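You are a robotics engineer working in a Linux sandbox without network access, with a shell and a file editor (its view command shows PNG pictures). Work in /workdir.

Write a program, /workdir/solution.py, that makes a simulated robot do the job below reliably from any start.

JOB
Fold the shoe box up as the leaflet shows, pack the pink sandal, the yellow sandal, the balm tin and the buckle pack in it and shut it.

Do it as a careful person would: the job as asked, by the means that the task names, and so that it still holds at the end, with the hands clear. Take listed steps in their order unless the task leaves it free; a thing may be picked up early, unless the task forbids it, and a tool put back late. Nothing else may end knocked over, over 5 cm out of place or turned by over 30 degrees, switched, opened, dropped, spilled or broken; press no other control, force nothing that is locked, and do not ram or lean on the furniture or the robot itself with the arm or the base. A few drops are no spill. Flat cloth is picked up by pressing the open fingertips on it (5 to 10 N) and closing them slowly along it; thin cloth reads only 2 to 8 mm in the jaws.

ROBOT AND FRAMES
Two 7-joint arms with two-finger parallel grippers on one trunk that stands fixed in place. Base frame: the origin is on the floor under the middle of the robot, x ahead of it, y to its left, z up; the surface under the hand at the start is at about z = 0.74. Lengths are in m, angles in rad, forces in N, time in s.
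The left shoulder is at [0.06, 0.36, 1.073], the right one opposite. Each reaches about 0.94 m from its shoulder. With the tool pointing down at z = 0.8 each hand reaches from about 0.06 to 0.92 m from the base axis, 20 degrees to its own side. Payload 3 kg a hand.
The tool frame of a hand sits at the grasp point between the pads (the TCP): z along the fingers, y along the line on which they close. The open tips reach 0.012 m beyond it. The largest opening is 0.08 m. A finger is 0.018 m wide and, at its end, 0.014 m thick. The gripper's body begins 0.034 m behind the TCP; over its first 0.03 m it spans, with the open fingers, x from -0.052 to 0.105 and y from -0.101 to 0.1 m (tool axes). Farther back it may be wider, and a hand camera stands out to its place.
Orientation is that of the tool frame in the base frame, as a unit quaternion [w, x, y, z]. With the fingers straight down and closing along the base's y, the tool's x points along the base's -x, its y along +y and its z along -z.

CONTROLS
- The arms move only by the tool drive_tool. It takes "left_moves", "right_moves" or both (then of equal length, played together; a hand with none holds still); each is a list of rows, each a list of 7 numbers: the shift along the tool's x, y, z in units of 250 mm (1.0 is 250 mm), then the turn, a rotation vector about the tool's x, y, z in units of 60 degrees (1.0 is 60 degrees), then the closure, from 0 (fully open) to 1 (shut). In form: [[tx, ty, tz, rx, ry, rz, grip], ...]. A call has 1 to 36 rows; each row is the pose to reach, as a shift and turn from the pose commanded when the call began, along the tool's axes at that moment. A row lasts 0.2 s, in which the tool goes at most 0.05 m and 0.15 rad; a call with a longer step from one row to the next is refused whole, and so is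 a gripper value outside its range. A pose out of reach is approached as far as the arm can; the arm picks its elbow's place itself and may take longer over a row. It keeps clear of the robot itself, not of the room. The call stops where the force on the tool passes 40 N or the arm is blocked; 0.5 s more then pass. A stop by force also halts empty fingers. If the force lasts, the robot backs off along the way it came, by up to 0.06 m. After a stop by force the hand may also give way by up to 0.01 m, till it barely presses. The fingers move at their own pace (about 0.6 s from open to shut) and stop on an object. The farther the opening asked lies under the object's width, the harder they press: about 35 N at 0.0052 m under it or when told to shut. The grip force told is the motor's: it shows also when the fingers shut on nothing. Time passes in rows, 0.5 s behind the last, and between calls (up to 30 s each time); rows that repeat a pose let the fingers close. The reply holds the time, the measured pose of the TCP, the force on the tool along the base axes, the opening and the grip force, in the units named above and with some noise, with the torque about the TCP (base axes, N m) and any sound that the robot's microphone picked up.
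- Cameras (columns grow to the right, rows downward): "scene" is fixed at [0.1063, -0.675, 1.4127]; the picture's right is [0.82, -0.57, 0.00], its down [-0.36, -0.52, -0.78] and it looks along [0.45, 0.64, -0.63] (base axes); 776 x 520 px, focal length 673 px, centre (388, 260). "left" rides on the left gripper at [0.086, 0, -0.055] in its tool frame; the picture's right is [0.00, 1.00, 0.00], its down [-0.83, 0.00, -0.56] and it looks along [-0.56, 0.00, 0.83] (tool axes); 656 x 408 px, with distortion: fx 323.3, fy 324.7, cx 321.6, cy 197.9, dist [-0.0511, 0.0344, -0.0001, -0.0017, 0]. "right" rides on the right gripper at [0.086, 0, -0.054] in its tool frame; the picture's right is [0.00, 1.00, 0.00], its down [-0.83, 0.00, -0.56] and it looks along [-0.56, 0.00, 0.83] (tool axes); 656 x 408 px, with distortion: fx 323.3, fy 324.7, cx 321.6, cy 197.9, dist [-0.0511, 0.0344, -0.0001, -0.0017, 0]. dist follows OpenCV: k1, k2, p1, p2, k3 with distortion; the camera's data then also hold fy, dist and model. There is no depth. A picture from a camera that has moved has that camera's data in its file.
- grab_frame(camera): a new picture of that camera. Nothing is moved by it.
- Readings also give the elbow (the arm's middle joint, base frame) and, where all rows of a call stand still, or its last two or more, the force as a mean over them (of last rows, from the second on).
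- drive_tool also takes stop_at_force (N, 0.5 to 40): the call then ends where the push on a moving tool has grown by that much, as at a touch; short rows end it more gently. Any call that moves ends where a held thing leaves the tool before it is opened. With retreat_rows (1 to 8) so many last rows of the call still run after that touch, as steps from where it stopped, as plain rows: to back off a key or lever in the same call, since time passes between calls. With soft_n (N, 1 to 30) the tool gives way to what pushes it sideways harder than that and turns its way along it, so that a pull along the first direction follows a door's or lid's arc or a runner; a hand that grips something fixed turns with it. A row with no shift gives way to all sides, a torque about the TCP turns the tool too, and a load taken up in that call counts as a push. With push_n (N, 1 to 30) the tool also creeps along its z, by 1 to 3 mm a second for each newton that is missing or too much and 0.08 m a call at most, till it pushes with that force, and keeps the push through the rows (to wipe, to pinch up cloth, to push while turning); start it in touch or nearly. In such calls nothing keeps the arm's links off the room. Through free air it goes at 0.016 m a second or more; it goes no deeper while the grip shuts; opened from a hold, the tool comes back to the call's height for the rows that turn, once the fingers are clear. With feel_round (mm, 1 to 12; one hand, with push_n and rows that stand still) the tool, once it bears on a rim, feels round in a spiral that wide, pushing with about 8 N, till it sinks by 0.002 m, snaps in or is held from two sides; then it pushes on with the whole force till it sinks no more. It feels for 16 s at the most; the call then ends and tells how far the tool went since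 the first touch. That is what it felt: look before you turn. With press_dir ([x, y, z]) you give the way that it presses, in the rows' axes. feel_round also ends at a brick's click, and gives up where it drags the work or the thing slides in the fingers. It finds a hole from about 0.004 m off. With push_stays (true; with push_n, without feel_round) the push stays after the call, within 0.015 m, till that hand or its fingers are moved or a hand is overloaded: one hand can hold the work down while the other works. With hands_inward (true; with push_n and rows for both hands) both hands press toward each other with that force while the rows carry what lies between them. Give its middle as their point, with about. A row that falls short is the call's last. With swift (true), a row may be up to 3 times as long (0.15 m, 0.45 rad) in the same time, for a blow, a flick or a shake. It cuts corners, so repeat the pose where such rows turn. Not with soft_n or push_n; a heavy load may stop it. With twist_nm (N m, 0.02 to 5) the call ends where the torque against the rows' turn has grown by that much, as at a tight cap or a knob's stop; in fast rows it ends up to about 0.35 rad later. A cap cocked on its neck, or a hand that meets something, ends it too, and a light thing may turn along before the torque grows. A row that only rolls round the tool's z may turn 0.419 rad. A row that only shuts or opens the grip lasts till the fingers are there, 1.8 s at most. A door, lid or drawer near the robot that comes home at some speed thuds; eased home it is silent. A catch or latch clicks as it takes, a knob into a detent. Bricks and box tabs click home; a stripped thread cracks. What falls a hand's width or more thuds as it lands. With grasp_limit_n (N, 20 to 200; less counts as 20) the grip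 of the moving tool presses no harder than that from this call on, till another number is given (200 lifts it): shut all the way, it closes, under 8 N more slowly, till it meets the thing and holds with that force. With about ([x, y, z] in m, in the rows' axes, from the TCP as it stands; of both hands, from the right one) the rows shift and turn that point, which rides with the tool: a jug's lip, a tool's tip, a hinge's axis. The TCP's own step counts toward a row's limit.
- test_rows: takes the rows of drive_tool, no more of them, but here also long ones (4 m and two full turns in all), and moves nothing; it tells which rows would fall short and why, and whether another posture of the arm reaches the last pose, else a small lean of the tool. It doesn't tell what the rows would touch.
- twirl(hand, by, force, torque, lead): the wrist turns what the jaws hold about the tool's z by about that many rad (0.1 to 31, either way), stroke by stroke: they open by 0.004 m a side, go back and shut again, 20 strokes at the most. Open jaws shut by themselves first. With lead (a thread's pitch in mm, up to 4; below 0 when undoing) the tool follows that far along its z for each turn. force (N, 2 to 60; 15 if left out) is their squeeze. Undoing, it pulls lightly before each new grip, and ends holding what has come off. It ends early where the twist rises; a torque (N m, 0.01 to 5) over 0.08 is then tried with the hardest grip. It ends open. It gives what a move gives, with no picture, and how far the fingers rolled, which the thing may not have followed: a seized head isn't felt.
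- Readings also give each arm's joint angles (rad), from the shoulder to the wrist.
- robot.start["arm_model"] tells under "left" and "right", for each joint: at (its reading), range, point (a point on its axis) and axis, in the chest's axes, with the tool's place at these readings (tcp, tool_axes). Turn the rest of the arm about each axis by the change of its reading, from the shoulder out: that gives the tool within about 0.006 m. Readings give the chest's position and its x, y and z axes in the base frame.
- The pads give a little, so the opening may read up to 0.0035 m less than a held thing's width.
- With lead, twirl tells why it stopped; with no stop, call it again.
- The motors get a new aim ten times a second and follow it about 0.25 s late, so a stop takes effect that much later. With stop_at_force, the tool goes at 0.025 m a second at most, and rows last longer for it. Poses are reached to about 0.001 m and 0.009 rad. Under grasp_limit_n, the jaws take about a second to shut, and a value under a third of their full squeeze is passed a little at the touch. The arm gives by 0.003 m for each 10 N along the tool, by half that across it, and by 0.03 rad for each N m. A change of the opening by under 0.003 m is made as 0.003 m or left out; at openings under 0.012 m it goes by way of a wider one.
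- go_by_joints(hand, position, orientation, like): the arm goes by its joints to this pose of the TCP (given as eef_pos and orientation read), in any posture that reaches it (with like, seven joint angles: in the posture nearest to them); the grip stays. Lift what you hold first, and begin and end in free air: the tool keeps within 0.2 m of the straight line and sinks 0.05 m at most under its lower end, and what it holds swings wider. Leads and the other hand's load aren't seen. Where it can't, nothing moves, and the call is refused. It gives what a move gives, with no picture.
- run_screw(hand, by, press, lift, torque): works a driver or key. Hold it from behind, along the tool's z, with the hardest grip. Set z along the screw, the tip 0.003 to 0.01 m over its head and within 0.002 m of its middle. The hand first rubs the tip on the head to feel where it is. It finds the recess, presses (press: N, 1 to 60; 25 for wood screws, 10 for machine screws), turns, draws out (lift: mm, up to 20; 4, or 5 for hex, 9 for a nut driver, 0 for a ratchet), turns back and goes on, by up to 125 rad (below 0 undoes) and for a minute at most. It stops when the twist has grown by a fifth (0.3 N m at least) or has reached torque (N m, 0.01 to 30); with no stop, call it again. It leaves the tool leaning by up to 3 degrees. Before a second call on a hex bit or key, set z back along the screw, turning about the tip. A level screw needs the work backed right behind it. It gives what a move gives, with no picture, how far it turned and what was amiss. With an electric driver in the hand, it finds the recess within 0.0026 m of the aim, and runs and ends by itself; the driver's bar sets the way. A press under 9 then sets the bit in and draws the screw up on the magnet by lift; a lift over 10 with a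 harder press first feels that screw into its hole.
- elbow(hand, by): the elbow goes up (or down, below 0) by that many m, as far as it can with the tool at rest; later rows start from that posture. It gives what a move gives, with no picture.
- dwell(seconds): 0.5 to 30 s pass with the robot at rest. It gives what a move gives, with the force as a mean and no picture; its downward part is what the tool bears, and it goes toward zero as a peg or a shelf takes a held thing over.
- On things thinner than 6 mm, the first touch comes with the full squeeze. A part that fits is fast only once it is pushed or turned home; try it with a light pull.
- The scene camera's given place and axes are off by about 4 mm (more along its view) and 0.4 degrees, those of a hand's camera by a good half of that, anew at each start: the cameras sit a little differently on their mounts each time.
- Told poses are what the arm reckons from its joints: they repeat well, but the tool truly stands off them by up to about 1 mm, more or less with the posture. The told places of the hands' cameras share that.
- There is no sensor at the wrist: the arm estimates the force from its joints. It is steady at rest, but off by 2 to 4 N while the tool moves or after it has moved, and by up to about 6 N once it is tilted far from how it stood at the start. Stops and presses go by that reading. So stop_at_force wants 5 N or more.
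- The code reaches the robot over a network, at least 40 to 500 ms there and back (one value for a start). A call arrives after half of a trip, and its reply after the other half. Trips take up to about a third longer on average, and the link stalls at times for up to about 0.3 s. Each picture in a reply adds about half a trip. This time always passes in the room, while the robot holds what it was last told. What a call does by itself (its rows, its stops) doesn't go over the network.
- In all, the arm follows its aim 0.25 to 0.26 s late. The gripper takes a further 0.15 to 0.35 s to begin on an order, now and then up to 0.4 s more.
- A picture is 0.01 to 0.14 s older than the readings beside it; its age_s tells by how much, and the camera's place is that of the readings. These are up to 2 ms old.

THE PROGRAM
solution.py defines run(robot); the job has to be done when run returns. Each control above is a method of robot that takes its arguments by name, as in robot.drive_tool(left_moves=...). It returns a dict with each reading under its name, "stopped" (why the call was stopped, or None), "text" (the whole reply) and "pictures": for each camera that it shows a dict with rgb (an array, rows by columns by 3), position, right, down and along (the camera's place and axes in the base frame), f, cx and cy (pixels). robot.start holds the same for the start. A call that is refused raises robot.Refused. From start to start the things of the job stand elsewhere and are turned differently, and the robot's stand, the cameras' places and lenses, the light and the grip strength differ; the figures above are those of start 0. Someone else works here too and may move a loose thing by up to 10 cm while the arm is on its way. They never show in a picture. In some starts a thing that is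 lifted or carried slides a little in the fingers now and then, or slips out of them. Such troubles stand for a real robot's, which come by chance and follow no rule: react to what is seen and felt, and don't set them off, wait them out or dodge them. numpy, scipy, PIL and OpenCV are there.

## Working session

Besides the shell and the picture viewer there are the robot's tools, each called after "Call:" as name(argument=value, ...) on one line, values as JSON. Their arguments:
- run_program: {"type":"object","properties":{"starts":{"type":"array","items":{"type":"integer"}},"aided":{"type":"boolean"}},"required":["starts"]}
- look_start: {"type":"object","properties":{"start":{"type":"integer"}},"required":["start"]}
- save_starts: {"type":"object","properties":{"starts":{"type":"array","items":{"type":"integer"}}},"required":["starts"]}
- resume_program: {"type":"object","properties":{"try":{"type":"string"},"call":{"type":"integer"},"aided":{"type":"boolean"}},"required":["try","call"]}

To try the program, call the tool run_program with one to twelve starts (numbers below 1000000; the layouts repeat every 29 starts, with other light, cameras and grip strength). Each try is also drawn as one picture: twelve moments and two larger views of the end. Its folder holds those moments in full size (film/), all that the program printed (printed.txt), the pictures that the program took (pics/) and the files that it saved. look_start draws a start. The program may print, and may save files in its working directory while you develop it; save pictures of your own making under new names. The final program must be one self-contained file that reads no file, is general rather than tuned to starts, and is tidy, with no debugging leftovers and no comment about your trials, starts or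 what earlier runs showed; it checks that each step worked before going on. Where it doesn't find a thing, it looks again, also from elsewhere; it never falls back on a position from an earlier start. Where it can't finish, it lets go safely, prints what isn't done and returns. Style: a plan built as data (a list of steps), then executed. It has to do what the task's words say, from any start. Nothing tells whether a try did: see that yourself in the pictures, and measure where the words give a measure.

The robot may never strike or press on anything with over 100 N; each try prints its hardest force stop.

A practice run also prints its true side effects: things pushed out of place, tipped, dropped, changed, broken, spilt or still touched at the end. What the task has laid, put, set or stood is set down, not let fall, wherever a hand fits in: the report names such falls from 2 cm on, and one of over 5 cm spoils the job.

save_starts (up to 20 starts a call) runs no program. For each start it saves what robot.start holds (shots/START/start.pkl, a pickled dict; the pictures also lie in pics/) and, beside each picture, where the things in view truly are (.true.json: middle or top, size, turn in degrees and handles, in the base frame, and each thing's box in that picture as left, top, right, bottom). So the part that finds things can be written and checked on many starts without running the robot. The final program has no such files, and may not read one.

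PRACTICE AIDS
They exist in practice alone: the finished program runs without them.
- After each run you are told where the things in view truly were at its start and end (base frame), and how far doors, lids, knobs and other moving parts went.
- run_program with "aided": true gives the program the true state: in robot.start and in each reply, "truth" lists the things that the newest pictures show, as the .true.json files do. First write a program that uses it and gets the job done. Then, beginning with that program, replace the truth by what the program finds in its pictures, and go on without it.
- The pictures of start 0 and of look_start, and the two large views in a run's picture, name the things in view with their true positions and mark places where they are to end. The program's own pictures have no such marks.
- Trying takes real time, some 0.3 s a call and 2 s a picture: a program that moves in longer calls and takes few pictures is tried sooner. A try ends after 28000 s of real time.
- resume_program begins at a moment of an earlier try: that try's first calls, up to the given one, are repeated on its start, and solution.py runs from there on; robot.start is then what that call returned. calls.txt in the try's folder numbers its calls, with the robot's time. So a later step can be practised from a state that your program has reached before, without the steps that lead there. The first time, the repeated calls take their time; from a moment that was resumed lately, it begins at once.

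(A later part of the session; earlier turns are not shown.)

```bash
cd /workdir && cat src/h_lid.py src/i_pack.py src/j_plan.py src/z_dev.py
```

```text
# ---------------------------------------------------------------------------------------------------- the lid

LID = 153.0
WALL = 49.2
RAISED = {'back wall': 44, 'lid': 10}
SHUT = {'back wall': 89, 'lid': 92, 'flap': 87}
SPRUNG = {'back wall': 52, 'lid': 50, 'flap': 48}


def lid_point(wall, lid, distance=LID, outside=0):
    """A point of the lid, by its distance from the lid's crease, with the back wall and the lid at these angles."""
    slope = wall + lid
    return vec(0, -81.5 - WALL * cos(wall) - distance * cos(slope) - outside * sin(slope),
               HALF_CARD + WALL * sin(wall) + distance * sin(slope) - outside * cos(slope))


def raise_lid(job):
    """Lifts the lid by its flap, then pushes it on from behind, which creases the back wall and the lid."""
    take_hold(job, BY_FRONT_WALL)

    def on_flap(wall, lid, gap, distance=32):
        lean = np.interp(wall + lid, [0, 36, 66], [-6, -4, 18])
        return Pose(lid_point(wall, lid) + distance * vec(0, sin(lean), cos(lean)), rx(-lean) @ DOWN, gap)

    def behind(slope):
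        lid = np.interp(slope, [10, 105, 120], [0, 15, 30])
        lean = np.interp(slope, [20, 60], [42, 32])
        if slope < 90 - lean:
            at = lid_point(slope - lid, lid, LID + HALF_CARD, HALF_CARD) - 15 * vec(0, -sin(lean), cos(lean))
        else:
            at = lid_point(slope - lid, lid, LID - 15, HALF_CARD)
        return Pose.with_point(vec(-HALF_FINGER, 0, TIP), at, rx(lean) @ ACROSS['right'], 70)

    if job.angle('back wall') < 15:
        job.travel(right=on_flap(0, 0, 70, 80))
        job.go('right', [on_flap(0, 0, gap) for gap in (70, 0, 0)])
        check(job.arms.measured('right').gap > 1, 'the flap is not in the jaws')
        job.go('right', [on_flap(wall, wall / 10, 0) for wall in range(4, 61, 4)])
        job.arms.wait(3)
        job.go('right', [on_flap(wall, 1, 0) for wall in (50, 40, 30)] + [on_flap(30, 1, 50)] * 2 + [on_flap(30, 1, 50, 90)])
        job.box.angles['back wall'] = 25
    job.travel(right=behind(20).shifted(y=-50, z=90))
    job.go('right', [behind(20).shifted(y=-20)] + [behind(slope) for slope in range(20, 116, 5)])
    job.arms.wait(8)
    job.go('right', [behind(slope) for slope in range(105, 34, -10)] + [behind(35).shifted(y=-50, z=30)])
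    job.box.angles |= RAISED
    job.let_go(BY_FRONT_WALL)
    job.look_from_lookout('left', RAISED)
    check(job.angle('back wall') > 25, 'the back wall stays flat')


LID_GAP = 60.0


def behind_lid(slope):
    """The right hand's front finger pushing the outside of the lid, which stands at this slope."""
    wall = np.interp(slope, [50, 110], [42, 85])
    distance = np.interp(slope, [55, 90, 105], [149, 124, 109])
    return Pose.with_point(vec(0, LID_GAP / 2 + FINGER, TIP), lid_point(wall, slope - wall, distance, HALF_CARD), rx(50) @ DOWN, LID_GAP)


def astride_lid(rest, sink=0):
    """The right hand's rear finger behind the back wall, its front finger on the lid, which has this angle yet to go."""
    lean = rest + np.degrees(np.arcsin((8.7 * cos(rest) - 2 * sin(rest) + HALF_CARD - sink) / LID_GAP))
    return Pose.with_point(vec(0, -LID_GAP / 2, TIP), vec(0, -83.5, 42), rx(lean) @ DOWN, LID_GAP)


def felt_rest(job):
    """The angle that the lid has yet to go, as the finger on it tells."""
    hand = job.arms.measured('right')
    _, v, z = seen_from(job.box.pose, hand.place + hand.turn @ vec(0, hand.gap / 2, TIP)) - lid_point(90, 0, 0)
    return np.degrees(np.arctan2(z - HALF_CARD, v))


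def in_front(v, z, lean):
    """The left hand, leaning back from the box, with the edge of its fingertips at (v, z)."""
    return Pose.with_point(vec(-HALF_FINGER, 0, TIP), vec(0, v, z), rx(-lean) @ ACROSS['left'], LID_GAP)


def on_flap(rest, bend):
    """The left fingertips on the middle of the flap, bent by so much, of a lid that has this angle yet to go."""
    slant, distance = bend - rest, min(29, 1.4 * rest)
    return in_front(-81.5 + LID * cos(rest) + distance * cos(slant) + HALF_CARD * sin(slant),
                    WALL + HALF_CARD + LID * sin(rest) - distance * sin(slant) + HALF_CARD * cos(slant), min(35, 6 + rest))


def shut_lid(job):
    """The right hand folds the lid over while the left backs the box, then tucks the flap in behind the front wall."""
    job.travel(**{hand: job.lookout(hand) for hand in HANDS})
    job.look(['left'], RAISED | {'flap': 48}, SPRUNG)
    slope = job.angle('back wall') + job.angle('lid')
    if slope < 85:
        push = [behind_lid(slope) for slope in np.linspace(min(50, slope - 5), 105, 12)]
    else:
        push = [astride_lid(45).shifted(y=-y) for y in range(100, 30, -10)]
    job.travel(left=in_front(100, 80, 25), right=push[0].shifted(y=-60, z=30))
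    job.go('left', [in_front(95, 35, 25), in_front(84, 35, 25)])
    job.go('right', [push[0].shifted(y=-15)] + push)
    PEEK(job, 'left', 'pushed')
    job.go('right', [astride_lid(45).shifted(y=-y) for y in (28, 0)], step=8)
    PEEK(job, 'left', 'astride')
    job.go('left', [in_front(140, 35, 25), in_front(140, 140, 35)])
    job.go('right', [astride_lid(rest) for rest in (40, 36, 32, 28)])
    for bends in ((0, 30, 60), (75, 90), (100, 110)):
        PEEK(job, 'left', f'rest {felt_rest(job):.1f}')
        job.go('left', [on_flap(felt_rest(job), bend) for bend in bends], step=8)
    last = 28
    for rests in ((25, 22), (19, 17), (14, 12)):
        PEEK(job, 'left', f'rest {felt_rest(job):.1f}')
        lag, last = felt_rest(job) - last + 0.5, rests[-1]
        job.go_both([on_flap(rest + lag, 122 - rest / 2) for rest in rests], [astride_lid(rest) for rest in rests], step=6)
    PEEK(job, 'left', f'rest {felt_rest(job):.1f}')
    job.go('left', [in_front(80, 68, 18), in_front(140, 100, 18)], step=10)
    PEEK(job, 'left', f'rest {felt_rest(job):.1f}')
    job.go('right', [astride_lid(rest) for rest in (9, 6, 3, 0)] + [astride_lid(0, sink=3)] * 2)
    job.arms.wait(3)
    PEEK(job, 'left', f'rest {felt_rest(job):.1f}')
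    job.go('right', [astride_lid(0).shifted(y=-5, z=5), astride_lid(0).shifted(y=-40, z=20), astride_lid(0).shifted(y=-90, z=60)])
    job.box.angles |= SPRUNG
    job.travel(**{hand: job.lookout(hand) for hand in HANDS})
    job.look(HANDS, SHUT, SPRUNG)
    check(job.angle('back wall') + job.angle('lid') > 174, 'the lid has sprung open')


# ---------------------------------------------------------------------------------------------------- moving the things

GRIP_HEIGHT = 20.0
GRIP_FORCE = 20
FINGERS = [rectangle(-11, 11, 17, 60), rectangle(-11, 11, -60, -17)]
HAND_OUTLINE = vec((32, 100), (-32, 100), (32, -100), (-32, -100), (52, 0), (-105, 22), (-105, -22), (32, 50), (32, -50))


def hand_for(pose):
    return 'left' if pose[1] > 0 else 'right'


def grip_pose(x, y, yaw, gap):
    return Pose(vec(x, y, GRIP_HEIGHT), rz(yaw) @ DOWN, gap)


def room_for_hand(job, name, hand, x, y, yaw):
    """The least room that the hand has round it when it grips at (x, y) with this yaw; below zero if it can't."""
    if abs(wrap(yaw - WRIST_MIDDLE[hand])) > 125:
        return -100
    others = [SHAPES[other].footprint(pose) for other, pose in job.things.items() if other != name]
    crowded = any(overlap(placed((x, y, yaw), finger), others) for finger in FINGERS)
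    return ROOM.read(job.table.room, placed((x, y, yaw), HAND_OUTLINE)).min().clip(max=30) - 35 * crowded


def locate(job, name):
    """Looks at a thing from close above; if it is not where it was, looks all over the table."""
    shape = SHAPES[name]
    for search in (False, True, True):
        if search and job.find_things(job.survey_views(), [name]):
            continue
        pose = job.things[name]
        hand = hand_for(pose)
        over = pose[:2] - SHOULDER[hand]
        over = SHOULDER[hand] + over * min(1, (REACH - 60) / np.linalg.norm(over))
        job.arms.travel({hand: Pose(vec(min(over[0], job.table.leaflet_x - 20), over[1], 200), DOWN)}, job.safe_height())
        pose, likeness = spot(shape, job.view(hand), Chart.around(pose, 190, 2))
        if likeness > LIKE_ENOUGH:
            job.things[name] = pose
            return hand
    raise Trouble(f'the {name} is not found')


def pick(job, name):
    """Takes a thing up from the table; returns the hand and the thing's yaw less the hand's."""
    shape, arms = SHAPES[name], job.arms
    hand = locate(job, name)
    for _ in range(4):
        x, y, yaw = job.things[name]
        spacing = {'balm tin': 15, 'buckle pack': 90}.get(name, 180)
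        twist = max(range(0, 360, spacing), key=lambda twist: room_for_hand(job, name, hand, x, y, yaw - twist)
                    - 0.05 * abs(wrap(yaw - twist - WRIST_MIDDLE[hand] / 2)) - 5 * (spacing == 90 and twist % 180 > 0))
        arms.travel({hand: grip_pose(x, y, yaw - twist, WIDE).at_height(120)})
        pose, likeness = spot(shape, job.view(hand), Chart.around((x, y), 190, 2))
        check(likeness > LIKE_ENOUGH - 0.1, f'the {name} is no longer under the hand')
        job.things[name] = pose = vec(*pose[:2], yaw + wrap(pose[2] - yaw, 360 if spacing == 180 else 180) * (spacing > 15))
        if np.hypot(*(pose[:2] - (x, y))) < 12 and abs(pose[2] - yaw) < 15:
            break
    width = shape.size[twist % 180 == 0]
    grip = grip_pose(*placed(pose, (0, -2 if spacing == 180 else 0)), pose[2] - twist, min(WIDE, width + 20))
    arms.drive({hand: [grip.shifted(z=50), grip.shifted(z=shape.size[2] - 4)]}, step=20)
    arms.drive({hand: [grip]}, step=4, stop_at_force=8)
    arms.drive({hand: [grip.opened(0)]}, grasp_limit_n=GRIP_FORCE)
    check(width - 20 < arms.measured(hand).gap < width + 4, f'the {name} is not in the jaws')
    job.carried = hand
    return hand, twist


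def carry(job, name, hand, path):
    failure = job.arms.attempt({hand: [pose.opened(0) for pose in path]}, step=25)
    if job.arms.measured(hand).gap < 12:
        job.carried = None
        raise Trouble(f'the {name} has slipped out of the jaws')
    check(not failure, failure)


def set_down(job, name, hand, goal, height):
    """Carries the thing at this height to over the goal, lowers it till it stands and lets go."""
    arms = job.arms
    start = arms.aim[hand].at_height(height)
    yaws = np.linspace(wrist_yaw(hand, start), wrist_yaw(hand, goal), 4)
    way = [replace(start.toward(goal.at_height(height), k / 3), turn=rz(yaw) @ DOWN) for k, yaw in enumerate(yaws)]
    carry(job, name, hand, way + [goal.shifted(z=18)])
    arms.attempt({hand: [goal.shifted(z=-1.5).opened(0)]}, step=4, stop_at_force=7)
    gap = arms.measured(hand).gap + 10
    job.carried = None
    arms.drive({hand: [arms.aim[hand].opened(gap)] * 3 + [arms.aim[hand].opened(gap).at_height(110)]}, grasp_limit_n=200)
    arms.settle([hand])


def swept_zone(job):
    """The parts of the table that the box and the hands pass over in sliding and folding."""
    outline = cv2.convexHull(np.float32(np.vstack([panel.outline for panel in PANELS.values()]) * 1.04))[:, 0]
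    way = slide_path(job.box.pose, job.work_pose)
    return work_zone(job.work_pose) + [placed(pose, polygon) for pose in way for polygon in (outline, rectangle(-40, 40, -395, 255))]


def parking_place(job, name, hand, twist):
    """The nearest pose of a thing that is out of the way and leaves room for the hand."""
    shape, pose = SHAPES[name], job.things[name]
    others = [SHAPES[other].footprint(other_pose) for other, other_pose in job.things.items() if other != name]
    room = np.minimum(job.table.inland - 22, ROOM.distance(ROOM.paint(swept_zone(job) + others)) - 12)
    rim = np.vstack([np.linspace(a, b, 5) for a, b in zip(shape.footprint(ORIGIN), np.roll(shape.footprint(ORIGIN), 1, 0))])
    places = [(x, y) for x in range(260, 800, 12) for y in np.sign(SHOULDER[hand][1]) * np.arange(100, 480, 12)
              if 260 < np.hypot(*((x, y) - SHOULDER[hand])) < REACH - 40]
    candidates = [vec(*place, yaw + twist) for place in places for yaw in (pose[2] - twist, 0, 1.5 * WRIST_MIDDLE[hand])]
    for goal in sorted(candidates, key=lambda goal: np.hypot(*(goal - pose)[:2]) + 0.3 * abs(wrap(goal[2] - pose[2]))):
        if ROOM.read(room, placed(goal, rim)).min() > 0 and room_for_hand(job, name, hand, *goal[:2], goal[2] - twist) > 10:
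            return goal
    raise Trouble(f'there is no free place for the {name}')


def clear_the_way(job):
    """Sets aside each thing that lies where the blank or the hands have to go."""
    for name in SHAPES:
        if name in job.things and overlap(SHAPES[name].footprint(job.things[name]), swept_zone(job)):
            hand, twist = pick(job, name)
            goal = parking_place(job, name, hand, twist)
            set_down(job, name, hand, grip_pose(*goal[:2], goal[2] - twist, 0), GRIP_HEIGHT + 45)
            job.things[name] = goal
            locate(job, name)


def pack(job, name, u, v):
    """Puts a thing in the box at (u, v), the jaws closing along u."""
    job.look_from_lookout('left')
    hand, _ = pick(job, name)
    if hand == 'right':
        job.travel(left=job.lookout('left').shifted(y=110))
    goal = Pose(vec(u, v, GRIP_HEIGHT + 2 * HALF_CARD), ACROSS[hand], 0).within(job.box.pose)
    set_down(job, name, hand, goal, job.safe_height() + 15 if hand == 'right' else 105)
    job.travel(**{hand: job.lookout(hand)})
    del job.things[name]
    job.packed.append(name)


def part_sandals(job):
    """Opens the jaws between the sandals, which makes room for the small things."""
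    job.look_from_lookout('left')
    between = Pose(vec(0, -5, TIP + 6), ACROSS['left'], 0)
    job.travel(left=between.at_height(100))
    job.go('left', [between.shifted(z=20), between], step=20)
    job.go('left', [between.opened(gap) for gap in (*range(10, 68, 6), 68, 68, 68, 40, 40, 40)] + [between.opened(40).at_height(110)])


# ---------------------------------------------------------------------------------------------------- the plan

PLAN = [
    ('find the blank and the things', survey),
    ('make room for folding', clear_the_way),
    ('square the blank up', square_up),
    ('prise up the near side', prise, 'near side'),
    ('prise up the far side', prise, 'far side'),
    ('stand the far side up', crease_side, 'far side'),
    ('stand the near side up', crease_side, 'near side'),
    ('fold the near front ear in', fold_ear, 'near front ear'),
    ('fold the far front ear in', fold_ear, 'far front ear'),
    ('fold the near back ear in', fold_ear, 'near back ear'),
    ('fold the far back ear in', fold_ear, 'far back ear'),
    ('set the sides upright', right_sides),
    ('stand the front wall up', raise_front),
    ('roll the inner wall in', roll_front),
    ('press its tabs into the slots', lock_tabs),
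    ('make room for the right arm', shift_for_wings),
    ('prise up the near wing', prise, 'near wing'),
    ('fold the near wing', crease_wing, 'near wing'),
    ('prise up the far wing', prise, 'far wing'),
    ('fold the far wing', crease_wing, 'far wing'),
    ('prise up the flap', prise, 'flap'),
    ('fold the flap', crease_flap),
    ('raise the back wall and the lid', raise_lid),
    ('pack the pink sandal', pack, 'pink sandal', 50, -5),
    ('pack the yellow sandal', pack, 'yellow sandal', -50, -5),
    ('make room between the sandals', part_sandals),
    ('pack the balm tin', pack, 'balm tin', 0, -35),
    ('pack the buckle pack', pack, 'buckle pack', 0, 26),
    ('shut the lid', shut_lid),
]
TRIES = 4


def carry_out(job, title, action, *arguments):
    """Runs a step, again after each trouble; tells whether it worked in the end."""
    for _ in range(TRIES):
        try:
            action(job, *arguments)
            return True
        except Trouble as trouble:
            print(f'{title}: {trouble}')
        try:
            job.withdraw()
        except Trouble as trouble:
            print(f'taking the hands away: {trouble}')
    return False


def run(robot):
    job = Job(robot)
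    for number, step in enumerate(PLAN):
        if not carry_out(job, *step):
            print('Not done: ' + '; '.join(title for title, *_ in PLAN[number:]))
            return
    print('The box is folded, packed and shut.')


# ======== dev only
import pickle, time, base64, zlib, sys, traceback
np.set_printoptions(suppress=True, precision=1, linewidth=200)
SHORT = {'far side': 'ls', 'near side': 'rs'}
def tname(n): return 'shoe box ' + n.replace('far', 'left').replace('near', 'right').replace('wing', 'lid wing').replace('flap', 'lid flap')
def short(n): return ''.join(w[0] for w in n.split()) if ' ' in n else n[:3]
class Spy:
    def __init__(s, robot, n): s.r = robot; s.n = n; s.start = robot.start; s.Refused = robot.Refused; s.shots = []; s.T = {}; s.fresh = {}; s.job = None; s.log = open('log.txt', 'w'); s.clock = 0
    def __getattr__(s, name):
        def f(**kw):
            r = getattr(s.r, name)(**kw); s.n += 1
            if name == 'grab_frame':
                T = r.get('truth', []); T = T['things'] if isinstance(T, dict) else T
                for t in T: s.T[t['name']] = t; s.fresh[t['name']] = t
                p = dict(r['pictures'][kw['camera']]); p['rgb'] = cv2.imencode('.webp', p['rgb'], [cv2.IMWRITE_WEBP_QUALITY, 97])[1] if False else p['rgb']
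                s.shots.append(dict(n=s.n, cam=kw['camera'], pic=p, truth=T)); s.log.write(f'{s.n} pic {len(s.shots) - 1} {kw["camera"]}\n')
            else:
                s.clock = r['clock']; fr = s.job.box.pose if s.job.box else ORIGIN; fn = sys._getframe(1)
                while fn.f_code.co_name in ('call', 'attempt', 'drive', 'go', 'travel', 'lift', 'wait', 'look_from_lookout', 'carry'): fn = fn.f_back
                o = ''.join(f" | {h[0]} {seen_from(fr, np.array(r[h + '_eef_pos']) * 1000 - 740 * Z)} F{np.array(r[h + '_force']) @ rz(fr[2])} g{r[h + '_finger_gap'] * 1000:.1f}" for h in HANDS)
                s.log.write(f"{s.n} {r['clock']:.0f}s {fn.f_code.co_name}:{fn.f_lineno}{o}\n".replace('  ', ' ').replace('  ', ' ').replace('[ ', '['))
                for ln in r['text'].split('\n'):
                    if not ln.startswith(('left_', 'right_', 'chest', 'clock', 'stops so', 'truth')) and 'joints allow' not in ln and 'as much as was asked' not in ln and ln.strip():
                        s.log.write('   ! ' + ln[:300] + '\n')
                        if 'push' not in ln[:25] or 'stopped' in ln: say(f'   ! {s.n} {fn.f_code.co_name}:{fn.f_lineno} {ln[:150]}')
            return r
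        return f
NOTES = []
def say(t): NOTES.append(t); SPY.log.write('# ' + t + '\n'); SPY.log.flush()
_look = Job.look
def look(job, hands, *outcomes):
    SPY.fresh = {}; before = Box(job.box.pose, job.box.angles); k = len(SPY.shots)
    LOOKS.append(dict(shots=list(range(k, k + len(hands))), pose=before.pose, angles=before.angles, outcomes=outcomes, leaflet=job.table.leaflet_x, cams={h: (c.mount, c.tint) for h, c in job.cameras.items()}))
    r = _look(job, hands, *outcomes); b = job.box; t = SPY.fresh.get('shoe box'); o = ''
    if t: o = f"err {seen_from((*(np.array(t['centre'][:2]) * 1000), t['yaw'] - 180), b.pose[:2])} {wrap(b.pose[2] - t['yaw'] + 180):.1f}" + (f" TILT {t['tilt']}" if t['tilt'] else '')
    ex = [e for o in outcomes for e in o]
    for n, a in b.angles.items():
        tr = SPY.fresh.get(tname(n), {}).get('now')
        if n in ex or (tr is not None and abs(tr - a) > 9) or abs(a - before.angles[n]) > 4: o += f" {short(n)}={a:.0f}" + (f"({tr:.0f})" if tr is not None else '')
    say(f'   {SPY.n} look{k} d{seen_from(before.pose, b.pose[:2])} {b.pose[2] - before.pose[2]:.1f} {o}')
    return r
Job.look = look
LOOKS = []
def peek(job, hand, names, tag=''):
    SPY.fresh = {}; SPY.grab_frame(camera=hand); t = SPY.fresh.get('shoe box'); m = job.arms.measured(hand)
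    o = f"   {SPY.n} peek{len(SPY.shots) - 1} {tag} at {seen_from(job.box.pose, m.place)} F{job.arms.force(hand) @ rz(job.box.pose[2])} g{m.gap:.1f}"
    if t: o += f" box {seen_from(job.box.pose, np.array(t['centre'][:2]) * 1000)} tilt {t['tilt']}"
    say(o + ''.join(f" {short(n)}={SPY.fresh.get(tname(n), {}).get('now')}" for n in names))
def run(robot):
    global SPY, print
    SPY = Spy(robot, 0); job = SPY.job = Job(SPY); first = 0; states = {}; t0 = time.time(); print = lambda t: say('>> ' + t)
    if RESUME:
        st = pickle.loads(zlib.decompress(base64.b64decode(RESUME))); first = st['step']; SPY.n = st['n']
        job.box = Box(*st['box']); job.table = Table.__new__(Table); job.table.__dict__ = st['table']
        job.cameras = {h: Camera(*c) for h, c in st['cams'].items()}; job.arms.aim |= {h: Pose(*a) for h, a in st['aim'].items()}; job.__dict__.update(st['rest'])
    try:
        for number, step in list(enumerate(PLAN))[first:LAST + 1]:
            if job.table: states[number] = dict(step=number, n=SPY.n, box=(job.box.pose.copy(), dict(job.box.angles)), table=job.table.__dict__, cams={h: (c.mount, c.tint) for h, c in job.cameras.items()},
                aim={h: (a.place, a.turn, a.gap) for h, a in job.arms.aim.items()}, rest=pickle.loads(pickle.dumps({k: v for k, v in job.__dict__.items() if k not in ('robot', 'arms', 'cameras', 'box', 'table')})))
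            say(f'{number} @{SPY.n} {SPY.clock:.0f}s {step[0]}')
            if not carry_out(job, *step): say('FAILED'); break
            if number == 0: say(f'   box {job.box.pose} work {job.work_pose} edge {job.table.edge:.0f} margin {job.table.margin(job.work_pose):.0f}')
        else: say('END')
        if AFTER: AFTER(job)
    except Exception: say(traceback.format_exc()[-900:])
    open('notes.txt', 'w').write('\n'.join(NOTES) + '\n')
    sys.stdout.write(f'{NOTES[-1]} in step {number}, {sum(n.startswith(">>") for n in NOTES)} troubles, {time.time() - t0:.0f}s real\n')
    pickle.dump(dict(states=states, looks=LOOKS), open('states.pkl', 'wb'))
    for s in SPY.shots: s['pic']['rgb'] = cv2.imencode('.jpg', s['pic']['rgb'], [cv2.IMWRITE_JPEG_QUALITY, 97, cv2.IMWRITE_JPEG_SAMPLING_FACTOR, cv2.IMWRITE_JPEG_SAMPLING_FACTOR_444])[1]
    pickle.dump(SPY.shots, open('shots.pkl', 'wb'))
def PEEK(job, hand, tag, names=('back wall', 'lid', 'flap', 'near wing', 'far wing')):
    if PEEKING: peek(job, hand, names, tag + f' RF{job.arms.force("right") @ rz(job.box.pose[2])}')
PEEKING = False; RESUME = None; LAST = 99; AFTER = None
```

```bash
cd /workdir && cat src/b_view.py src/c_box.py src/d_things.py
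```

```text
# ---------------------------------------------------------------------------------------------------- pictures

class Chart:
    """A square grid laid over a part of the room's ground plan."""

    def __init__(self, x0, x1, y0, y1, cell):
        self.corner, self.cell = vec(x0, y0), cell
        self.points = np.dstack(np.meshgrid(np.arange(x0, x1, cell), np.arange(y0, y1, cell)))
        self.shape = self.points.shape[:2]

    @classmethod
    def around(cls, centre, radius, cell):
        return cls(centre[0] - radius, centre[0] + radius, centre[1] - radius, centre[1] + radius, cell)

    def cells(self, points):
        return ((np.asarray(points)[..., :2] - self.corner) / self.cell).astype(np.float32)

    def paint(self, polygons, margin=0):
        mask = np.zeros(self.shape, np.uint8)
        for polygon in polygons:
            cv2.fillPoly(mask, [np.round(self.cells(polygon) * 16).astype(np.int32)], 1, shift=4)
        return self.distance(mask) <= margin if margin else mask > 0

    def distance(self, mask):
        """How far each cell lies from the mask."""
        return cv2.distanceTransform((mask == 0).astype(np.uint8), cv2.DIST_L2, 5) * self.cell

    def read(self, layer, points):
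        return sample(layer, self.cells(points))


def sample(image, pixels):
    """The image's values at an array of (column, row); zero outside it."""
    flat = pixels.reshape(-1, pixels.shape[-2], 2).astype(np.float32)
    values = cv2.remap(np.asarray(image, np.float32), flat, None, cv2.INTER_LINEAR)
    return values.reshape(pixels.shape[:-1] + image.shape[2:])


@dataclass
class Camera:
    """What has been learnt of a camera: its error on the mount (shift, turn) and the table's tint in it."""
    mount: np.ndarray
    tint: np.ndarray = None


class View:
    """One picture of a hand camera, with its colours told relative to the table's."""

    def __init__(self, camera, picture):
        self.camera = camera
        self.told_place = np.array(picture['position']) * 1000 - TABLE_HEIGHT * Z
        self.told_axes = np.array([picture['right'], picture['down'], picture['along']])
        self.focus = vec(picture['f'], picture['fy'])
        self.centre = vec(picture['cx'], picture['cy'])
        self.distortion = picture['dist']
        rgb = cv2.GaussianBlur(picture['rgb'].astype(np.float32), (0, 0), 0.8)
        self.light = np.log(rgb.mean(2) + 4)
        self.green_over_red = rgb[..., 1] - rgb[..., 0]
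        tint = np.log((rgb[..., [0, 2]] + 4) / (rgb[..., [1]] + 4))
        if camera.tint is None:
            warm = (tint[..., 0] > -0.1) & (tint[..., 0] - tint[..., 1] > 0.15) & (rgb[..., 1] > 60)
            camera.tint = np.median(tint[warm], axis=0)
        red, blue = np.moveaxis(tint - camera.tint, 2, 0)
        self.teal = red < -0.35
        self.table = (np.hypot(red, blue) < 0.09) & (blue < 0.06) & (rgb[..., 1] > 25)
        self.colours = {
            'pink': np.clip(np.minimum(red / 0.25, blue / 0.15), 0, 1),
            'yellow': np.clip((-blue - 0.2 - 1.5 * np.maximum(red, 0)) / 0.3, 0, 1),
            'white': np.clip(blue / 0.16, -0.5, 1) * (red > -0.17) * (red < 0.2) * (rgb[..., 1] > 20),
        }

    def frame(self):
        shift, turn = np.split(self.camera.mount, 2)
        return self.told_place + shift @ self.told_axes, turn_about(turn, 1) @ self.told_axes

    def project(self, points):
        """Pixels of points in the room; points that are out of sight go far off the picture."""
        place, axes = self.frame()
        local = (points - place) @ axes.T
        x, y = np.moveaxis(local[..., :2] / np.maximum(local[..., 2:], 1), -1, 0)
        k1, k2, p1, p2, k3 = self.distortion
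        r2 = np.minimum(x * x + y * y, 2.5)
        radial = 1 + r2 * (k1 + r2 * (k2 + r2 * k3))
        bent = np.stack([x * radial + 2 * p1 * x * y + p2 * (r2 + 2 * x * x),
                         y * radial + 2 * p2 * x * y + p1 * (r2 + 2 * y * y)], -1)
        return np.where((r2 < 2.5)[..., None], bent * self.focus + self.centre, -1000)

    def charted(self, layer, chart, height=0):
        """A layer of the picture, laid out on the chart as if all it shows lay at this height."""
        return sample(layer, self.project(np.dstack([chart.points, np.full(chart.shape, height)])))

    def shadow(self, points, height=0):
        """The places at this height that lie in line with the points and the camera."""
        place = self.frame()[0]
        stretch = (place[2] - height) / np.maximum(place[2] - points[..., 2:], 15)
        return place[:2] + (points[..., :2] - place[:2]) * stretch


# ---------------------------------------------------------------------------------------------------- the box

HALF_CARD = 1.5
FAR, NEAR = 1, -1


@dataclass
class Panel:
    """A piece of the blank, in the flat blank's (u, v)."""
    parent: str
    outward: np.ndarray     # from its crease toward its free edge
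    crease: float           # the crease's distance from the box's middle
    outline: np.ndarray
    cuts: list              # the outline's sides that are cut edges


def blank_panels():
    def mirrored(half):
        return half + [(-u, v) for u, v in reversed(half)]

    panels = {
        'floor': Panel(None, Z, 0, rectangle(-106.5, 106.5, -81.5, 81.5), []),
        'front wall': Panel('floor', Y, 81.5, rectangle(-107.4, 107.4, 81.5, 130.5), [1, 3]),
        'wall top': Panel('front wall', Y, 130.5, rectangle(-104, 104, 130.5, 137.3), []),
        'inner wall': Panel('wall top', Y, 137.3, vec(*mirrored(
            [(104, 137.3), (101, 185), (77, 185), (75, 188), (43, 188), (41, 185)])), [0, 1, 3, 5, 7, 9, 10]),
        'back wall': Panel('floor', -Y, 81.5, rectangle(-106, 106, -130.7, -81.5), [1, 3]),
        'lid': Panel('back wall', -Y, 130.7, rectangle(-102, 102, -283.7, -130.7), []),
        'flap': Panel('lid', -Y, 283.7, vec(*mirrored([(97.3, -283.7), (85.7, -324.4)])), [0, 1, 2]),
    }
    for end, name in ((FAR, 'far'), (NEAR, 'near')):
        flip = vec(end, 1)
        panels[f'{name} side'] = Panel('floor', end * X, 106.5, flip * rectangle(106.5, 155.7, -78.5, 78.5), [1])
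        panels[f'{name} front ear'] = Panel(f'{name} side', Y, 78.5, flip * vec(
            (110, 78.5), (153.7, 78.5), (153.7, 119), (143.3, 138.7), (110, 138.7)), [1, 2, 3])
        panels[f'{name} back ear'] = Panel(f'{name} side', -Y, 78.5, flip * vec(
            (110, -78.5), (153.7, -78.5), (153.7, -116), (143, -134.6), (110, -134.6)), [1, 2, 3])
        panels[f'{name} wing'] = Panel('lid', end * X, 102, flip * vec(
            (102, -135.5), (109.5, -138), (119, -144), (130.5, -157.5), (143.2, -181), (143.2, -261), (102, -277.4)),
            [1, 2, 3, 4, 5])
    return panels


PANELS = blank_panels()


def edge_marks():
    """Points along the blank's cut edges and creases: panel, crease ('' at a cut), place, direction, outward normal."""
    marks = []

    def along_edge(panel, crease, a, b, outward):
        length = np.linalg.norm(b - a)
        for s in np.linspace(3, length - 3, max(2, int(length / 4))):
            marks.append((panel, crease, (*(a + s * (b - a) / length), HALF_CARD), (*(b - a) / length, 0), outward))

    for name, panel in PANELS.items():
        sense = np.sign(cv2.contourArea(panel.outline.astype(np.float32), oriented=True))
        for side in panel.cuts:
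            a, b = np.roll(panel.outline, -side, axis=0)[:2]
            along_edge(name, '', a, b, sense * vec(b[1] - a[1], a[0] - b[0], 0) / np.linalg.norm(b - a))
        if panel.parent:
            a, b = panel.outline[np.abs(panel.outline @ panel.outward[:2] - panel.crease) < 0.1]
            for owner, outward in ((name, -panel.outward), (panel.parent, panel.outward)):
                along_edge(owner, name, a + outward[:2], b + outward[:2], outward)
    return [np.array(column) for column in zip(*marks)]


MARK_PANEL, MARK_CREASE, MARK_PLACE, MARK_ALONG, MARK_OUT = edge_marks()
MARKS_OF = {name: np.flatnonzero(MARK_PANEL == name) for name in PANELS}


class Box:
    """Where the box stands and how far each of its creases is folded."""

    def __init__(self, pose, angles=None):
        self.pose = np.array(pose, float)
        self.angles = dict(angles or dict.fromkeys(PANELS, 0.0))

    def varied(self, names, values):
        """A copy with the pose and the named creases' angles taken from values."""
        return Box(values[:3], self.angles | dict(zip(names, values[3:])))

    def values(self, names):
        return np.r_[self.pose, [self.angles[name] for name in names]]

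    def frames(self):
        """For each panel the turn and shift that take its flat coordinates into the room."""
        frames = {None: (rz(self.pose[2]), vec(*self.pose[:2], 0))}
        for name, panel in PANELS.items():
            turn, shift = frames[panel.parent]
            if self.angles[name]:
                fold = turn_about((panel.outward[1], -panel.outward[0], 0), self.angles[name])
                pivot = panel.outward * panel.crease + HALF_CARD * Z
                turn, shift = turn @ fold, shift + turn @ (pivot - fold @ pivot)
            frames[name] = turn, shift
        del frames[None]
        return frames

    def polygons(self):
        return [PANELS[name].outline @ turn[:, :2].T + HALF_CARD * turn[:, 2] + shift
                for name, (turn, shift) in self.frames().items()]

    def marks(self, eye, offsets=0):
        """The edge marks in the room, each on that face of the card which looks toward the eye."""
        flat = MARK_PLACE + offsets
        points = np.empty_like(flat)
        for name, (turn, shift) in self.frames().items():
            facing = np.sign((eye - shift) @ turn[:, 2] - HALF_CARD)
            points[MARKS_OF[name]] = (flat[MARKS_OF[name]] + facing * HALF_CARD * Z) @ turn.T + shift
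        return points

    def hides(self, eye, points):
        """Which of the points some panel hides from the eye."""
        hidden = np.zeros(len(points), bool)
        for name, (turn, shift) in self.frames().items():
            start, ends = (eye - shift) @ turn - HALF_CARD * Z, (points - shift) @ turn - HALF_CARD * Z
            behind = np.flatnonzero(ends[:, 2] * np.sign(start[2]) < -0.5)
            crossings = ends[behind] + (start - ends[behind]) * (ends[behind, 2:] / (ends[behind, 2:] - start[2]))
            outline = PANELS[name].outline.astype(np.float32)
            hidden[behind] |= np.array([cv2.pointPolygonTest(outline, (u, v), True) > -2 for u, v, _ in crossings], bool)
        return hidden


class Silhouette:
    """Compares the card seen in some views with the outline that a guess of the box would have in them."""

    def __init__(self, views, chart, leaflet_x=np.inf):
        self.chart, self.layers = chart, []
        for view in views:
            eye = view.frame()[0]
            nearness = eye[2] ** 2 / (eye[2] ** 2 + ((chart.points - eye[:2]) ** 2).sum(2))
            teal = view.charted(view.teal, chart) * nearness * (chart.points[..., 0] < leaflet_x)
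            table = view.charted(view.table, chart) * nearness
            self.layers.append((view, teal.sum(), table - teal))

    def mismatch(self, box):
        """The area in which guess and pictures disagree, as a share of the card that is seen."""
        polygons = box.polygons()
        wrong = sum(seen + layer[self.chart.paint([view.shadow(polygon) for polygon in polygons])].sum()
                    for view, seen, layer in self.layers)
        return wrong / (1 + sum(seen for _, seen, _ in self.layers))

    def fit(self, box, names, step):
        values, _ = descend(lambda values: self.mismatch(box.varied(names, values)), box.values(names),
                            [step, step, step / 4] + [8] * len(names), int(np.log2(step)) + 1)
        return box.varied(names, values)

    def scan(self, box, name):
        """The best angle of one crease over its whole range; a tie goes to the angle expected."""
        guesses = [box.varied([name], [*box.pose, angle]) for angle in range(-40 if 'ear' in name else 0, 140, 5)]
        return min(guesses, key=lambda guess: self.mismatch(guess) + 2e-5 * abs(guess.angles[name] - box.angles[name]))


def find_edges(view, box, reach):
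    """Where the card's colour ends, within reach (pixels) of each visible mark: marks, pixels and normals."""
    eye = view.frame()[0]
    points = box.marks(eye)
    pixels = view.project(points)
    along = view.project(box.marks(eye, MARK_ALONG)) - pixels
    normals = along[:, ::-1] * (1, -1) / (np.linalg.norm(along, axis=1, keepdims=True) + 1e-9)
    spread = ((view.project(box.marks(eye, MARK_OUT)) - pixels) * normals).sum(1)
    normals *= np.sign(spread)[:, None]
    steps = np.arange(-reach - 2, reach + 2.1, 0.5)
    lines = pixels[:, None] + steps[:, None] * normals[:, None]
    colour, teal = sample(view.green_over_red, lines), sample(view.teal, lines)
    inside = sample(np.ones_like(view.light), lines).min(1) > 0.99
    drop = (colour[:, :-4] - colour[:, 4:]) / (np.abs(colour[:, :-4]) + 25)
    slope = (colour[:, :-4] - colour[:, 4:]) * (teal[:, :-4] > 0.5) * (drop > 0.2)
    best = (slope * np.exp(-0.5 * (steps[2:-2] / reach) ** 2))[:, 1:-1].argmax(1) + 1
    before, peak, after = (np.take_along_axis(colour[:, :-4] - colour[:, 4:], best[:, None] + k, 1)[:, 0] for k in (-1, 0, 1))
    offset = steps[2:-2][best] + 0.25 * np.clip((after - before) / np.maximum(2 * peak - before - after, 1e-3), -2, 2)
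    found = inside & (slope[np.arange(len(best)), best] > 0) & (np.abs(spread) > 0.2)
    found &= np.isin(MARK_CREASE, [''] + [name for name, angle in box.angles.items() if angle > 45])
    found &= ~box.hides(eye, points) & ~box.hides(eye, box.marks(eye, -3 * MARK_OUT))
    return np.flatnonzero(found), (pixels + offset[:, None] * normals)[found], normals[found]


def fit_edges(views, box, names=(), cameras=()):
    """Fits the pose, the named creases and the cameras' mounts to the card's cut edges; counts the marks met."""
    start = np.r_[box.values(names), *(camera.mount for camera in cameras)]
    prior = np.r_[box.values(names), np.zeros(6 * len(cameras))]
    doubt = np.r_[5, 5, 2, [4] * len(names), [0.7, 0.7, 0.7, 0.08, 0.08, 0.08] * len(cameras)]

    def adopt(values):
        for k, camera in enumerate(cameras):
            camera.mount = values[3 + len(names) + 6 * k:][:6].copy()
        return box.varied(names, values)

    def misses(values):
        guess = adopt(values)
        return [((view.project(guess.marks(view.frame()[0])[marks]) - pixels) * normals).sum(1)
                for view, (marks, pixels, normals) in zip(views, edges)]

    def residuals(values):
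        miss = np.concatenate(misses(values))
        return np.r_[np.sign(miss) * softness * np.sqrt(np.log1p((miss / softness) ** 2)), (values - prior) / doubt]

    for reach, softness in ((10, 3.0), (5, 1.2), (3, 0.6)):
        edges = [find_edges(view, adopt(start), reach) for view in views]
        start = least_squares(residuals, start, x_scale=doubt, max_nfev=8).x
    met = np.concatenate([marks[np.abs(miss) < 1.5] for (marks, _, _), miss in zip(edges, misses(start))])
    return adopt(start), met


def find_blank(views):
    """The flat blank, looked for all over the table; None if there is too little card in sight."""
    chart = Chart(100, 1000, -650, 650, 4)
    teal = np.max([view.charted(view.teal, chart) for view in views], axis=0) > 0.5
    count, labels, stats, _ = cv2.connectedComponentsWithStats(teal.astype(np.uint8))
    if count < 2 or stats[1:, cv2.CC_STAT_AREA].max() * chart.cell ** 2 < 70000:
        return None
    middle = chart.points[labels == 1 + stats[1:, cv2.CC_STAT_AREA].argmax()].mean(0)
    silhouette = Silhouette(views, chart)
    guesses = [Box((*placed((*middle, yaw), (0, 60)), yaw)) for yaw in range(-180, 180, 15)]
    fits = [silhouette.fit(guess, [], 8) for guess in sorted(guesses, key=silhouette.mismatch)[:4]]
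    return fit_edges(views, min(fits, key=silhouette.mismatch))[0]


def track_box(views, box, moved, leaflet_x):
    """Follows the box into new views, in which the creases named in moved may stand at any angle."""
    silhouette = Silhouette(views, Chart.around(placed(box.pose, (0, -60)), 450, 3), leaflet_x)
    box = silhouette.fit(box, [], 16)
    for _ in range(2 if moved else 0):
        for name in moved:
            box = silhouette.scan(box, name)
        box = silhouette.fit(box, moved, 4)
    box, met = fit_edges(views, box, [name for name in PANELS if name in moved or box.angles[name]])
    return box, met, silhouette.mismatch(box)


# ---------------------------------------------------------------------------------------------------- the things

@dataclass
class Shape:
    """How a thing looks, in its own frame: x along it, z up from the table."""
    colour: str
    size: tuple         # length, width, height
    level: float        # the height at which most of its colour lies
    turns: int          # how many headings a search has to try
    patches: list       # polygons in space, each with its strength in the colour

    def footprint(self, pose):
        return placed(pose, rectangle(-0.5, 0.5, -0.5, 0.5) * self.size[:2])


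def ribbon(points, across, strength=1.0):
    return [(vec(a, b, b + across, a + across), strength) for a, b in zip(points, points[1:])]


def sandal_shape(colour):
    half_turn = np.linspace(0, 180, 8)
    middle_strap = [vec(-7, -3 + 17.5 * cos(a), 8 + 25 * sin(a)) for a in half_turn]
    toe_strap = [vec(22, -1 + 21 * cos(a), 8 + 19 * sin(a)) for a in half_turn]
    patches = ribbon(middle_strap, 15 * X) + ribbon(toe_strap, 18 * X)
    for radius in (15, 17.5):
        heel = [vec(-43 - radius * sin(a), -3 + radius * cos(a), 28) for a in half_turn]
        patches += ribbon([heel[0] + 20 * X, *heel, heel[-1] + 20 * X], 11 * Z)
    for y in (13, -19):
        patches += ribbon([vec(-35, y, 8), vec(-35, y, 28)], 12 * X)
    sole = [(-61, -3), (-55, 9), (-42, 15), (-8, 14), (24, 22), (42, 20), (55, 11), (61, -1),
            (55, -13), (42, -21), (22, -24), (-8, -21), (-42, -21), (-55, -15), (-61, -3)]
    rim = ribbon([vec(x, y, 4) for x, y in sole], 4 * Z, 0.5)
    return Shape(colour, (122, 48, 39), 25, 24, rim + patches)


def tin_shape():
    discs = [(vec(*[(radius * cos(a), radius * sin(a), 21) for a in range(0, 360, 15)]), strength)
             for radius, strength in ((23.5, 1.0), (20, 0.0))]
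    return Shape('white', (48, 48, 21), 21, 1, discs)


def pack_shape():
    faces = [(rectangle(-25.5, 25.5, -16.5, 16.5), 1.0), (rectangle(-14.5, -3.5, 0, 12), 0.2), (rectangle(3.5, 14.5, 0, 12), 0.2)]
    return Shape('white', (52, 34, 22), 22, 24, [(np.c_[corners, [22] * 4], strength) for corners, strength in faces])


SHAPES = {'pink sandal': sandal_shape('pink'), 'yellow sandal': sandal_shape('yellow'),
          'balm tin': tin_shape(), 'buckle pack': pack_shape()}


def drawn(shape, pose, chart, view=None):
    """The shape's colour on a chart at its level, as the view would show it or as seen from straight above."""
    image = np.zeros(chart.shape, np.float32)
    corners = placed(pose, np.vstack([polygon for polygon, _ in shape.patches]))
    cells = np.round(chart.cells(view.shadow(corners, shape.level) if view else corners) * 16).astype(np.int32)
    for polygon, strength in shape.patches:
        cv2.fillConvexPoly(image, cells[:len(polygon)], strength, shift=4)
        cells = cells[len(polygon):]
    return cv2.GaussianBlur(image, (0, 0), 1.5 / chart.cell)


def match(shape, view, pose):
    """Refines a thing's pose in a view; also gives the likeness, at most 1."""
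    chart = Chart.around(pose, shape.size[0] * 0.5 + 35, 0.8)
    layer = cv2.GaussianBlur(view.charted(view.colours[shape.colour], chart, shape.level), (0, 0), 1)
    window = chart.paint([shape.footprint(pose)], 9 if shape.colour == 'white' else 30)
    seen = layer[window] - layer[window].mean()

    def unlikeness(values):
        expected = drawn(shape, values, chart, view)[window]
        expected -= expected.mean()
        return -(seen @ expected) / np.sqrt((seen @ seen + 0.002 * seen.size) * (expected @ expected) + 1e-9)

    pose, lowest = descend(unlikeness, pose, (3, 3, 6 * (shape.turns > 1)), 4)
    if shape.colour != 'white':
        return pose, -lowest
    distance = chart.distance(chart.paint([shape.footprint(pose)]))
    standing_free = view.charted(view.table | view.teal, chart, shape.level)[(distance > 8) & (distance < 22)].mean()
    return pose, -lowest * min(1, 0.2 + standing_free)


def spot(shape, view, chart):
    """The likeliest pose of a thing within the chart, and its likeness."""
    layer = cv2.GaussianBlur(view.charted(view.colours[shape.colour], chart, shape.level), (0, 0), 1 / chart.cell)
    patch = Chart.around((0, 0), shape.size[0] * 0.55 + 6, chart.cell)
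    area = patch.shape[0] * patch.shape[1]
    half = patch.cells((0, 0))
    mean, square = (cv2.matchTemplate(image, np.ones(patch.shape, np.float32), cv2.TM_CCORR) for image in (layer, layer ** 2))
    spread = np.sqrt(np.maximum(square - mean ** 2 / area, 0) + 0.002 * area)
    guesses = []
    for yaw in np.arange(shape.turns) * 360 / shape.turns:
        template = drawn(shape, (0, 0, yaw), patch)
        template -= template.mean()
        _, likeness, _, cell = cv2.minMaxLoc(cv2.matchTemplate(layer, template / np.linalg.norm(template), cv2.TM_CCORR) / spread)
        guesses.append((likeness, (*(chart.corner + (cell + half) * chart.cell), yaw)))
    return max((match(shape, view, pose) for _, pose in sorted(guesses)[-4:]), key=lambda found: found[1])


# ---------------------------------------------------------------------------------------------------- the table

ROOM = Chart(100, 1000, -700, 700, 2)
REACH = 770
SHOULDER = {'left': vec(60, 360), 'right': vec(60, -360)}
KEEP_CLEAR = [rectangle(-182, 182, -285, 165), rectangle(-115, 115, -338, 200), rectangle(-40, 40, -450, 290)]
NEEDS_TABLE = vec((-170, 52), (-158, -248))
NEEDS_ROOM = vec((160, 150), (205, 90), (205, 40), (205, -10), (205, -60), (205, -110), (192, -215), (192, -280))


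class Table:
    """The table top as a survey shows it: its near edge, what stands on it for good, and where it is bare."""

    def __init__(self, views, covered):
        x, y = np.moveaxis(ROOM.points, 2, 0)
        seen = np.max([view.charted(view.table, ROOM) for view in views], axis=0) > 0.5
        seen = cv2.morphologyEx(seen.astype(np.uint8), cv2.MORPH_CLOSE, np.ones((2, 2), np.uint8))
        seen = cv2.morphologyEx(seen, cv2.MORPH_OPEN, np.ones((5, 5), np.uint8)) > 0
        self.edge = np.percentile(x[0, seen[np.abs(y[:, 0]) < 450].argmax(1)], 30)
        ground = (seen | ROOM.paint(covered, 6)) & (x >= self.edge)
        fixed = (~ground & (x > self.edge + 10) & (y < 460)).astype(np.uint8)
        fixed = cv2.morphologyEx(fixed, cv2.MORPH_OPEN, np.ones((11, 11), np.uint8)) > 0
        self.room = ROOM.distance(fixed) - ROOM.distance(~fixed)
        self.inland = ROOM.distance(fixed | (x < self.edge) | (~ground & (y >= 460)))
        self.leaflet_x = x[fixed & (x > self.edge + 250) & (np.abs(y) < 300)].min()

    def margin(self, pose):
        """The room to spare for the hands, between the table's edge and the leaflet, with the blank at this pose."""
        return min(placed(pose, NEEDS_TABLE)[:, 0].min() - self.edge, ROOM.read(self.room, placed(pose, NEEDS_ROOM)).min())

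    def work_pose(self, obstacles, cramped_y):
        """The best pose of the blank for folding it, sparing the obstacles (polygons) where that costs little.

        On a table close to the robot the blank belongs at cramped_y, away from the shoulder of the folding arm."""
        def merit(pose):
            in_the_way = sum(overlap(polygon, work_zone(pose)) for polygon in obstacles)
            return (min(self.margin(pose), 12) - 2 * in_the_way - 0.25 * abs(pose[2]) - 0.02 * abs(pose[0] - 500)
                    - 0.2 * abs(pose[1] - np.interp(pose[0], [375, 420], [cramped_y, 80])))

        return vec(*max(((x, y, yaw) for x in np.arange(self.edge + 160, self.edge + 290, 4)
                         for y in range(56, 113, 8) for yaw in range(-8, 9, 2)), key=merit))


def work_zone(pose):
    return [placed(pose, polygon) for polygon in KEEP_CLEAR]


def overlap(polygon, others):
    """Whether a convex polygon meets any of the other convex polygons."""
    return any(cv2.intersectConvexConvex(np.float32(polygon), np.float32(other))[0] > 0 for other in others)
```

```bash
cd /workdir && cat build.py tmp/seg.sh tmp/sum.sh tmp/last.sh tmp/strokes.py tmp/sub.py; ls runs 2>/dev/null | tail -20; ls
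```

```text
#!/usr/bin/env python3
# build.py final | build.py [last=N] [from=RUN:STEP] [extra=file]
import sys, glob, pickle, base64, zlib
parts = sorted(glob.glob('/workdir/src/[a-y]_*.py')); s = ''.join(open(p).read() for p in parts)
if sys.argv[1:] != ['final']:
    s += open('/workdir/src/z_dev.py').read(); a = dict(x.split('=') for x in sys.argv[1:])
    if 'last' in a: s += f"LAST = {a['last']}\n"
    if 'peek' in a: s += 'PEEKING = True\n'
    if 'extra' in a: s += open(a['extra']).read()
    if 'from' in a:
        run, step = a['from'].split(':'); d = glob.glob(f'/workdir/runs/{run}*')[0]; st = pickle.load(open(d + '/states.pkl', 'rb'))['states'][int(step)]
        if 'call' in a: st['n'] = int(a['call']); st['aim'] = {}
        if 'step' in a: st['step'] = int(a['step'])
        s += f"RESUME = {base64.b64encode(zlib.compress(pickle.dumps(st)))!r}\n"; print('resume', d.split('/')[-1], 'call', st['n'])
else: s = ''.join(l for l in s.splitlines(True) if not l.lstrip().startswith('PEEK('))
open('/workdir/solution.py', 'w').write(s); compile(s, 'solution.py', 'exec')
#!/bin/bash
# seg.sh RUN from to : log lines of calls from..to
awk -v a=$2 -v b=$3 '/^[0-9]+ /{n=$1} n>=a && n<=b && !/^#    !/ && !/ pic /' /workdir/runs/$1*/log.txt | cut -c1-${4:-170}
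#!/bin/bash
# sum.sh n : troubles of the last n runs
date; for d in $(ls -dt /workdir/runs/*/ | head -${1:-1} | sort); do echo "== $(basename $d) $(cat $d/printed.txt | tail -1)"; awk '/^[0-9]+ @/{s=$1" "$2} /^>>|^ +!|box \[|Error/{print "  ["s"] "$0}' $d/notes.txt | grep -v -E "heard|touch|push grew" | cut -c1-${2:-170} | head -${3:-14}; done
#!/bin/bash
# last.sh [n]: notes of the last n runs
date; for d in $(ls -d /workdir/runs/*/ | tail -${1:-1}); do echo "== $d"; cut -c1-${2:-200} $d/notes.txt; done
import sys, glob, re, numpy as np
np.set_printoptions(suppress=True, precision=1, floatmode='fixed')
def parse(l):
    m = re.match(r'(\d+) \d+s (\w+):(\d+) \| l \[(.*?)\] F\[(.*?)\] g(\S+) \| r \[(.*?)\] F\[(.*?)\] g(\S+)', l)
    if m: f = lambda s: np.array(s.split(), float); return dict(n=int(m[1]), fn=m[2], line=int(m[3]), l=(f(m[4]), f(m[5]), float(m[6])), r=(f(m[7]), f(m[8]), float(m[9])))
for d in sorted(glob.glob(f'/workdir/runs/{sys.argv[1]}*')):
    L = open(d + '/log.txt').read().splitlines(); title = ''; seq = []
    for l in L:
        if re.match(r'# \d+ @', l): title = l.split('s ', 1)[1].replace('prise up the ', '').replace('stand the ', '')
        p = parse(l)
        if p and p['fn'] in ('lift_edge', 'bear_on_edge'): seq.append(p)
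        elif 'look' in l and l.startswith('#') and len(seq) >= 4:
            w, h = ('r', 'l') if 'wing' in title or 'flap' in title else ('l', 'r'); ax = 1 if 'front' in title or 'flap' in title else 0
            seq = [p for p in seq if p[w][0][2] < 60]
            t, ld, up = seq[0], seq[-3], seq[-2]; s = np.sign(t[w][0][ax])
            print(f"{d.split('start')[1]:>3} {title[:10]:10} @{t['n']:3} touch z{t[w][0][2]:.1f} Fz{t[w][1][2]:5.1f} | n{len(seq) - 3} in {s * (t[w][0][ax] - ld[w][0][ax]):4.1f} z{ld[w][0][2]:.1f} F{s * ld[w][1][ax]:5.1f} Fz{ld[w][1][2]:5.1f} hold {s * (t[h][0][ax] - ld[h][0][ax]):.1f} {s * (t[h][1][ax] - ld[h][1][ax]):4.1f}N | up F{s * up[w][1][ax]:5.1f} hold {s * (t[h][0][ax] - up[h][0][ax]):.1f} {s * (t[h][1][ax] - up[h][1][ax]):4.1f}N |", l.split(' d')[1].replace('  ', ' ')[:70]); seq = []
        elif l.startswith('# >>'): seq = []
def sub(path, a, b, n=1):
    path = '/workdir/src/' + path; s = open(path).read(); assert a in s, (path, a); open(path, 'w').write(s.replace(a, b) if n == 0 else s.replace(a, b, n))
def cut(path, a, b, new):
    path = '/workdir/src/' + path; s = open(path).read(); i = s.index(a); j = s.index(b, i) if b else len(s); open(path, 'w').write(s[:i] + new + s[j:])
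065_start16
066_start0
066_start10
066_start21
066_start5
067_start13
068_start13
069_start13
070_start13
071_start13
072_start13
073_start13
074_start0
074_start10
074_start13
074_start15
074_start2
074_start21
074_start27
074_start5
build.py
data
dev
pics
runs
shots
solution.py
src
start0
tmp
tools_montage.py
tools_truth.py
```

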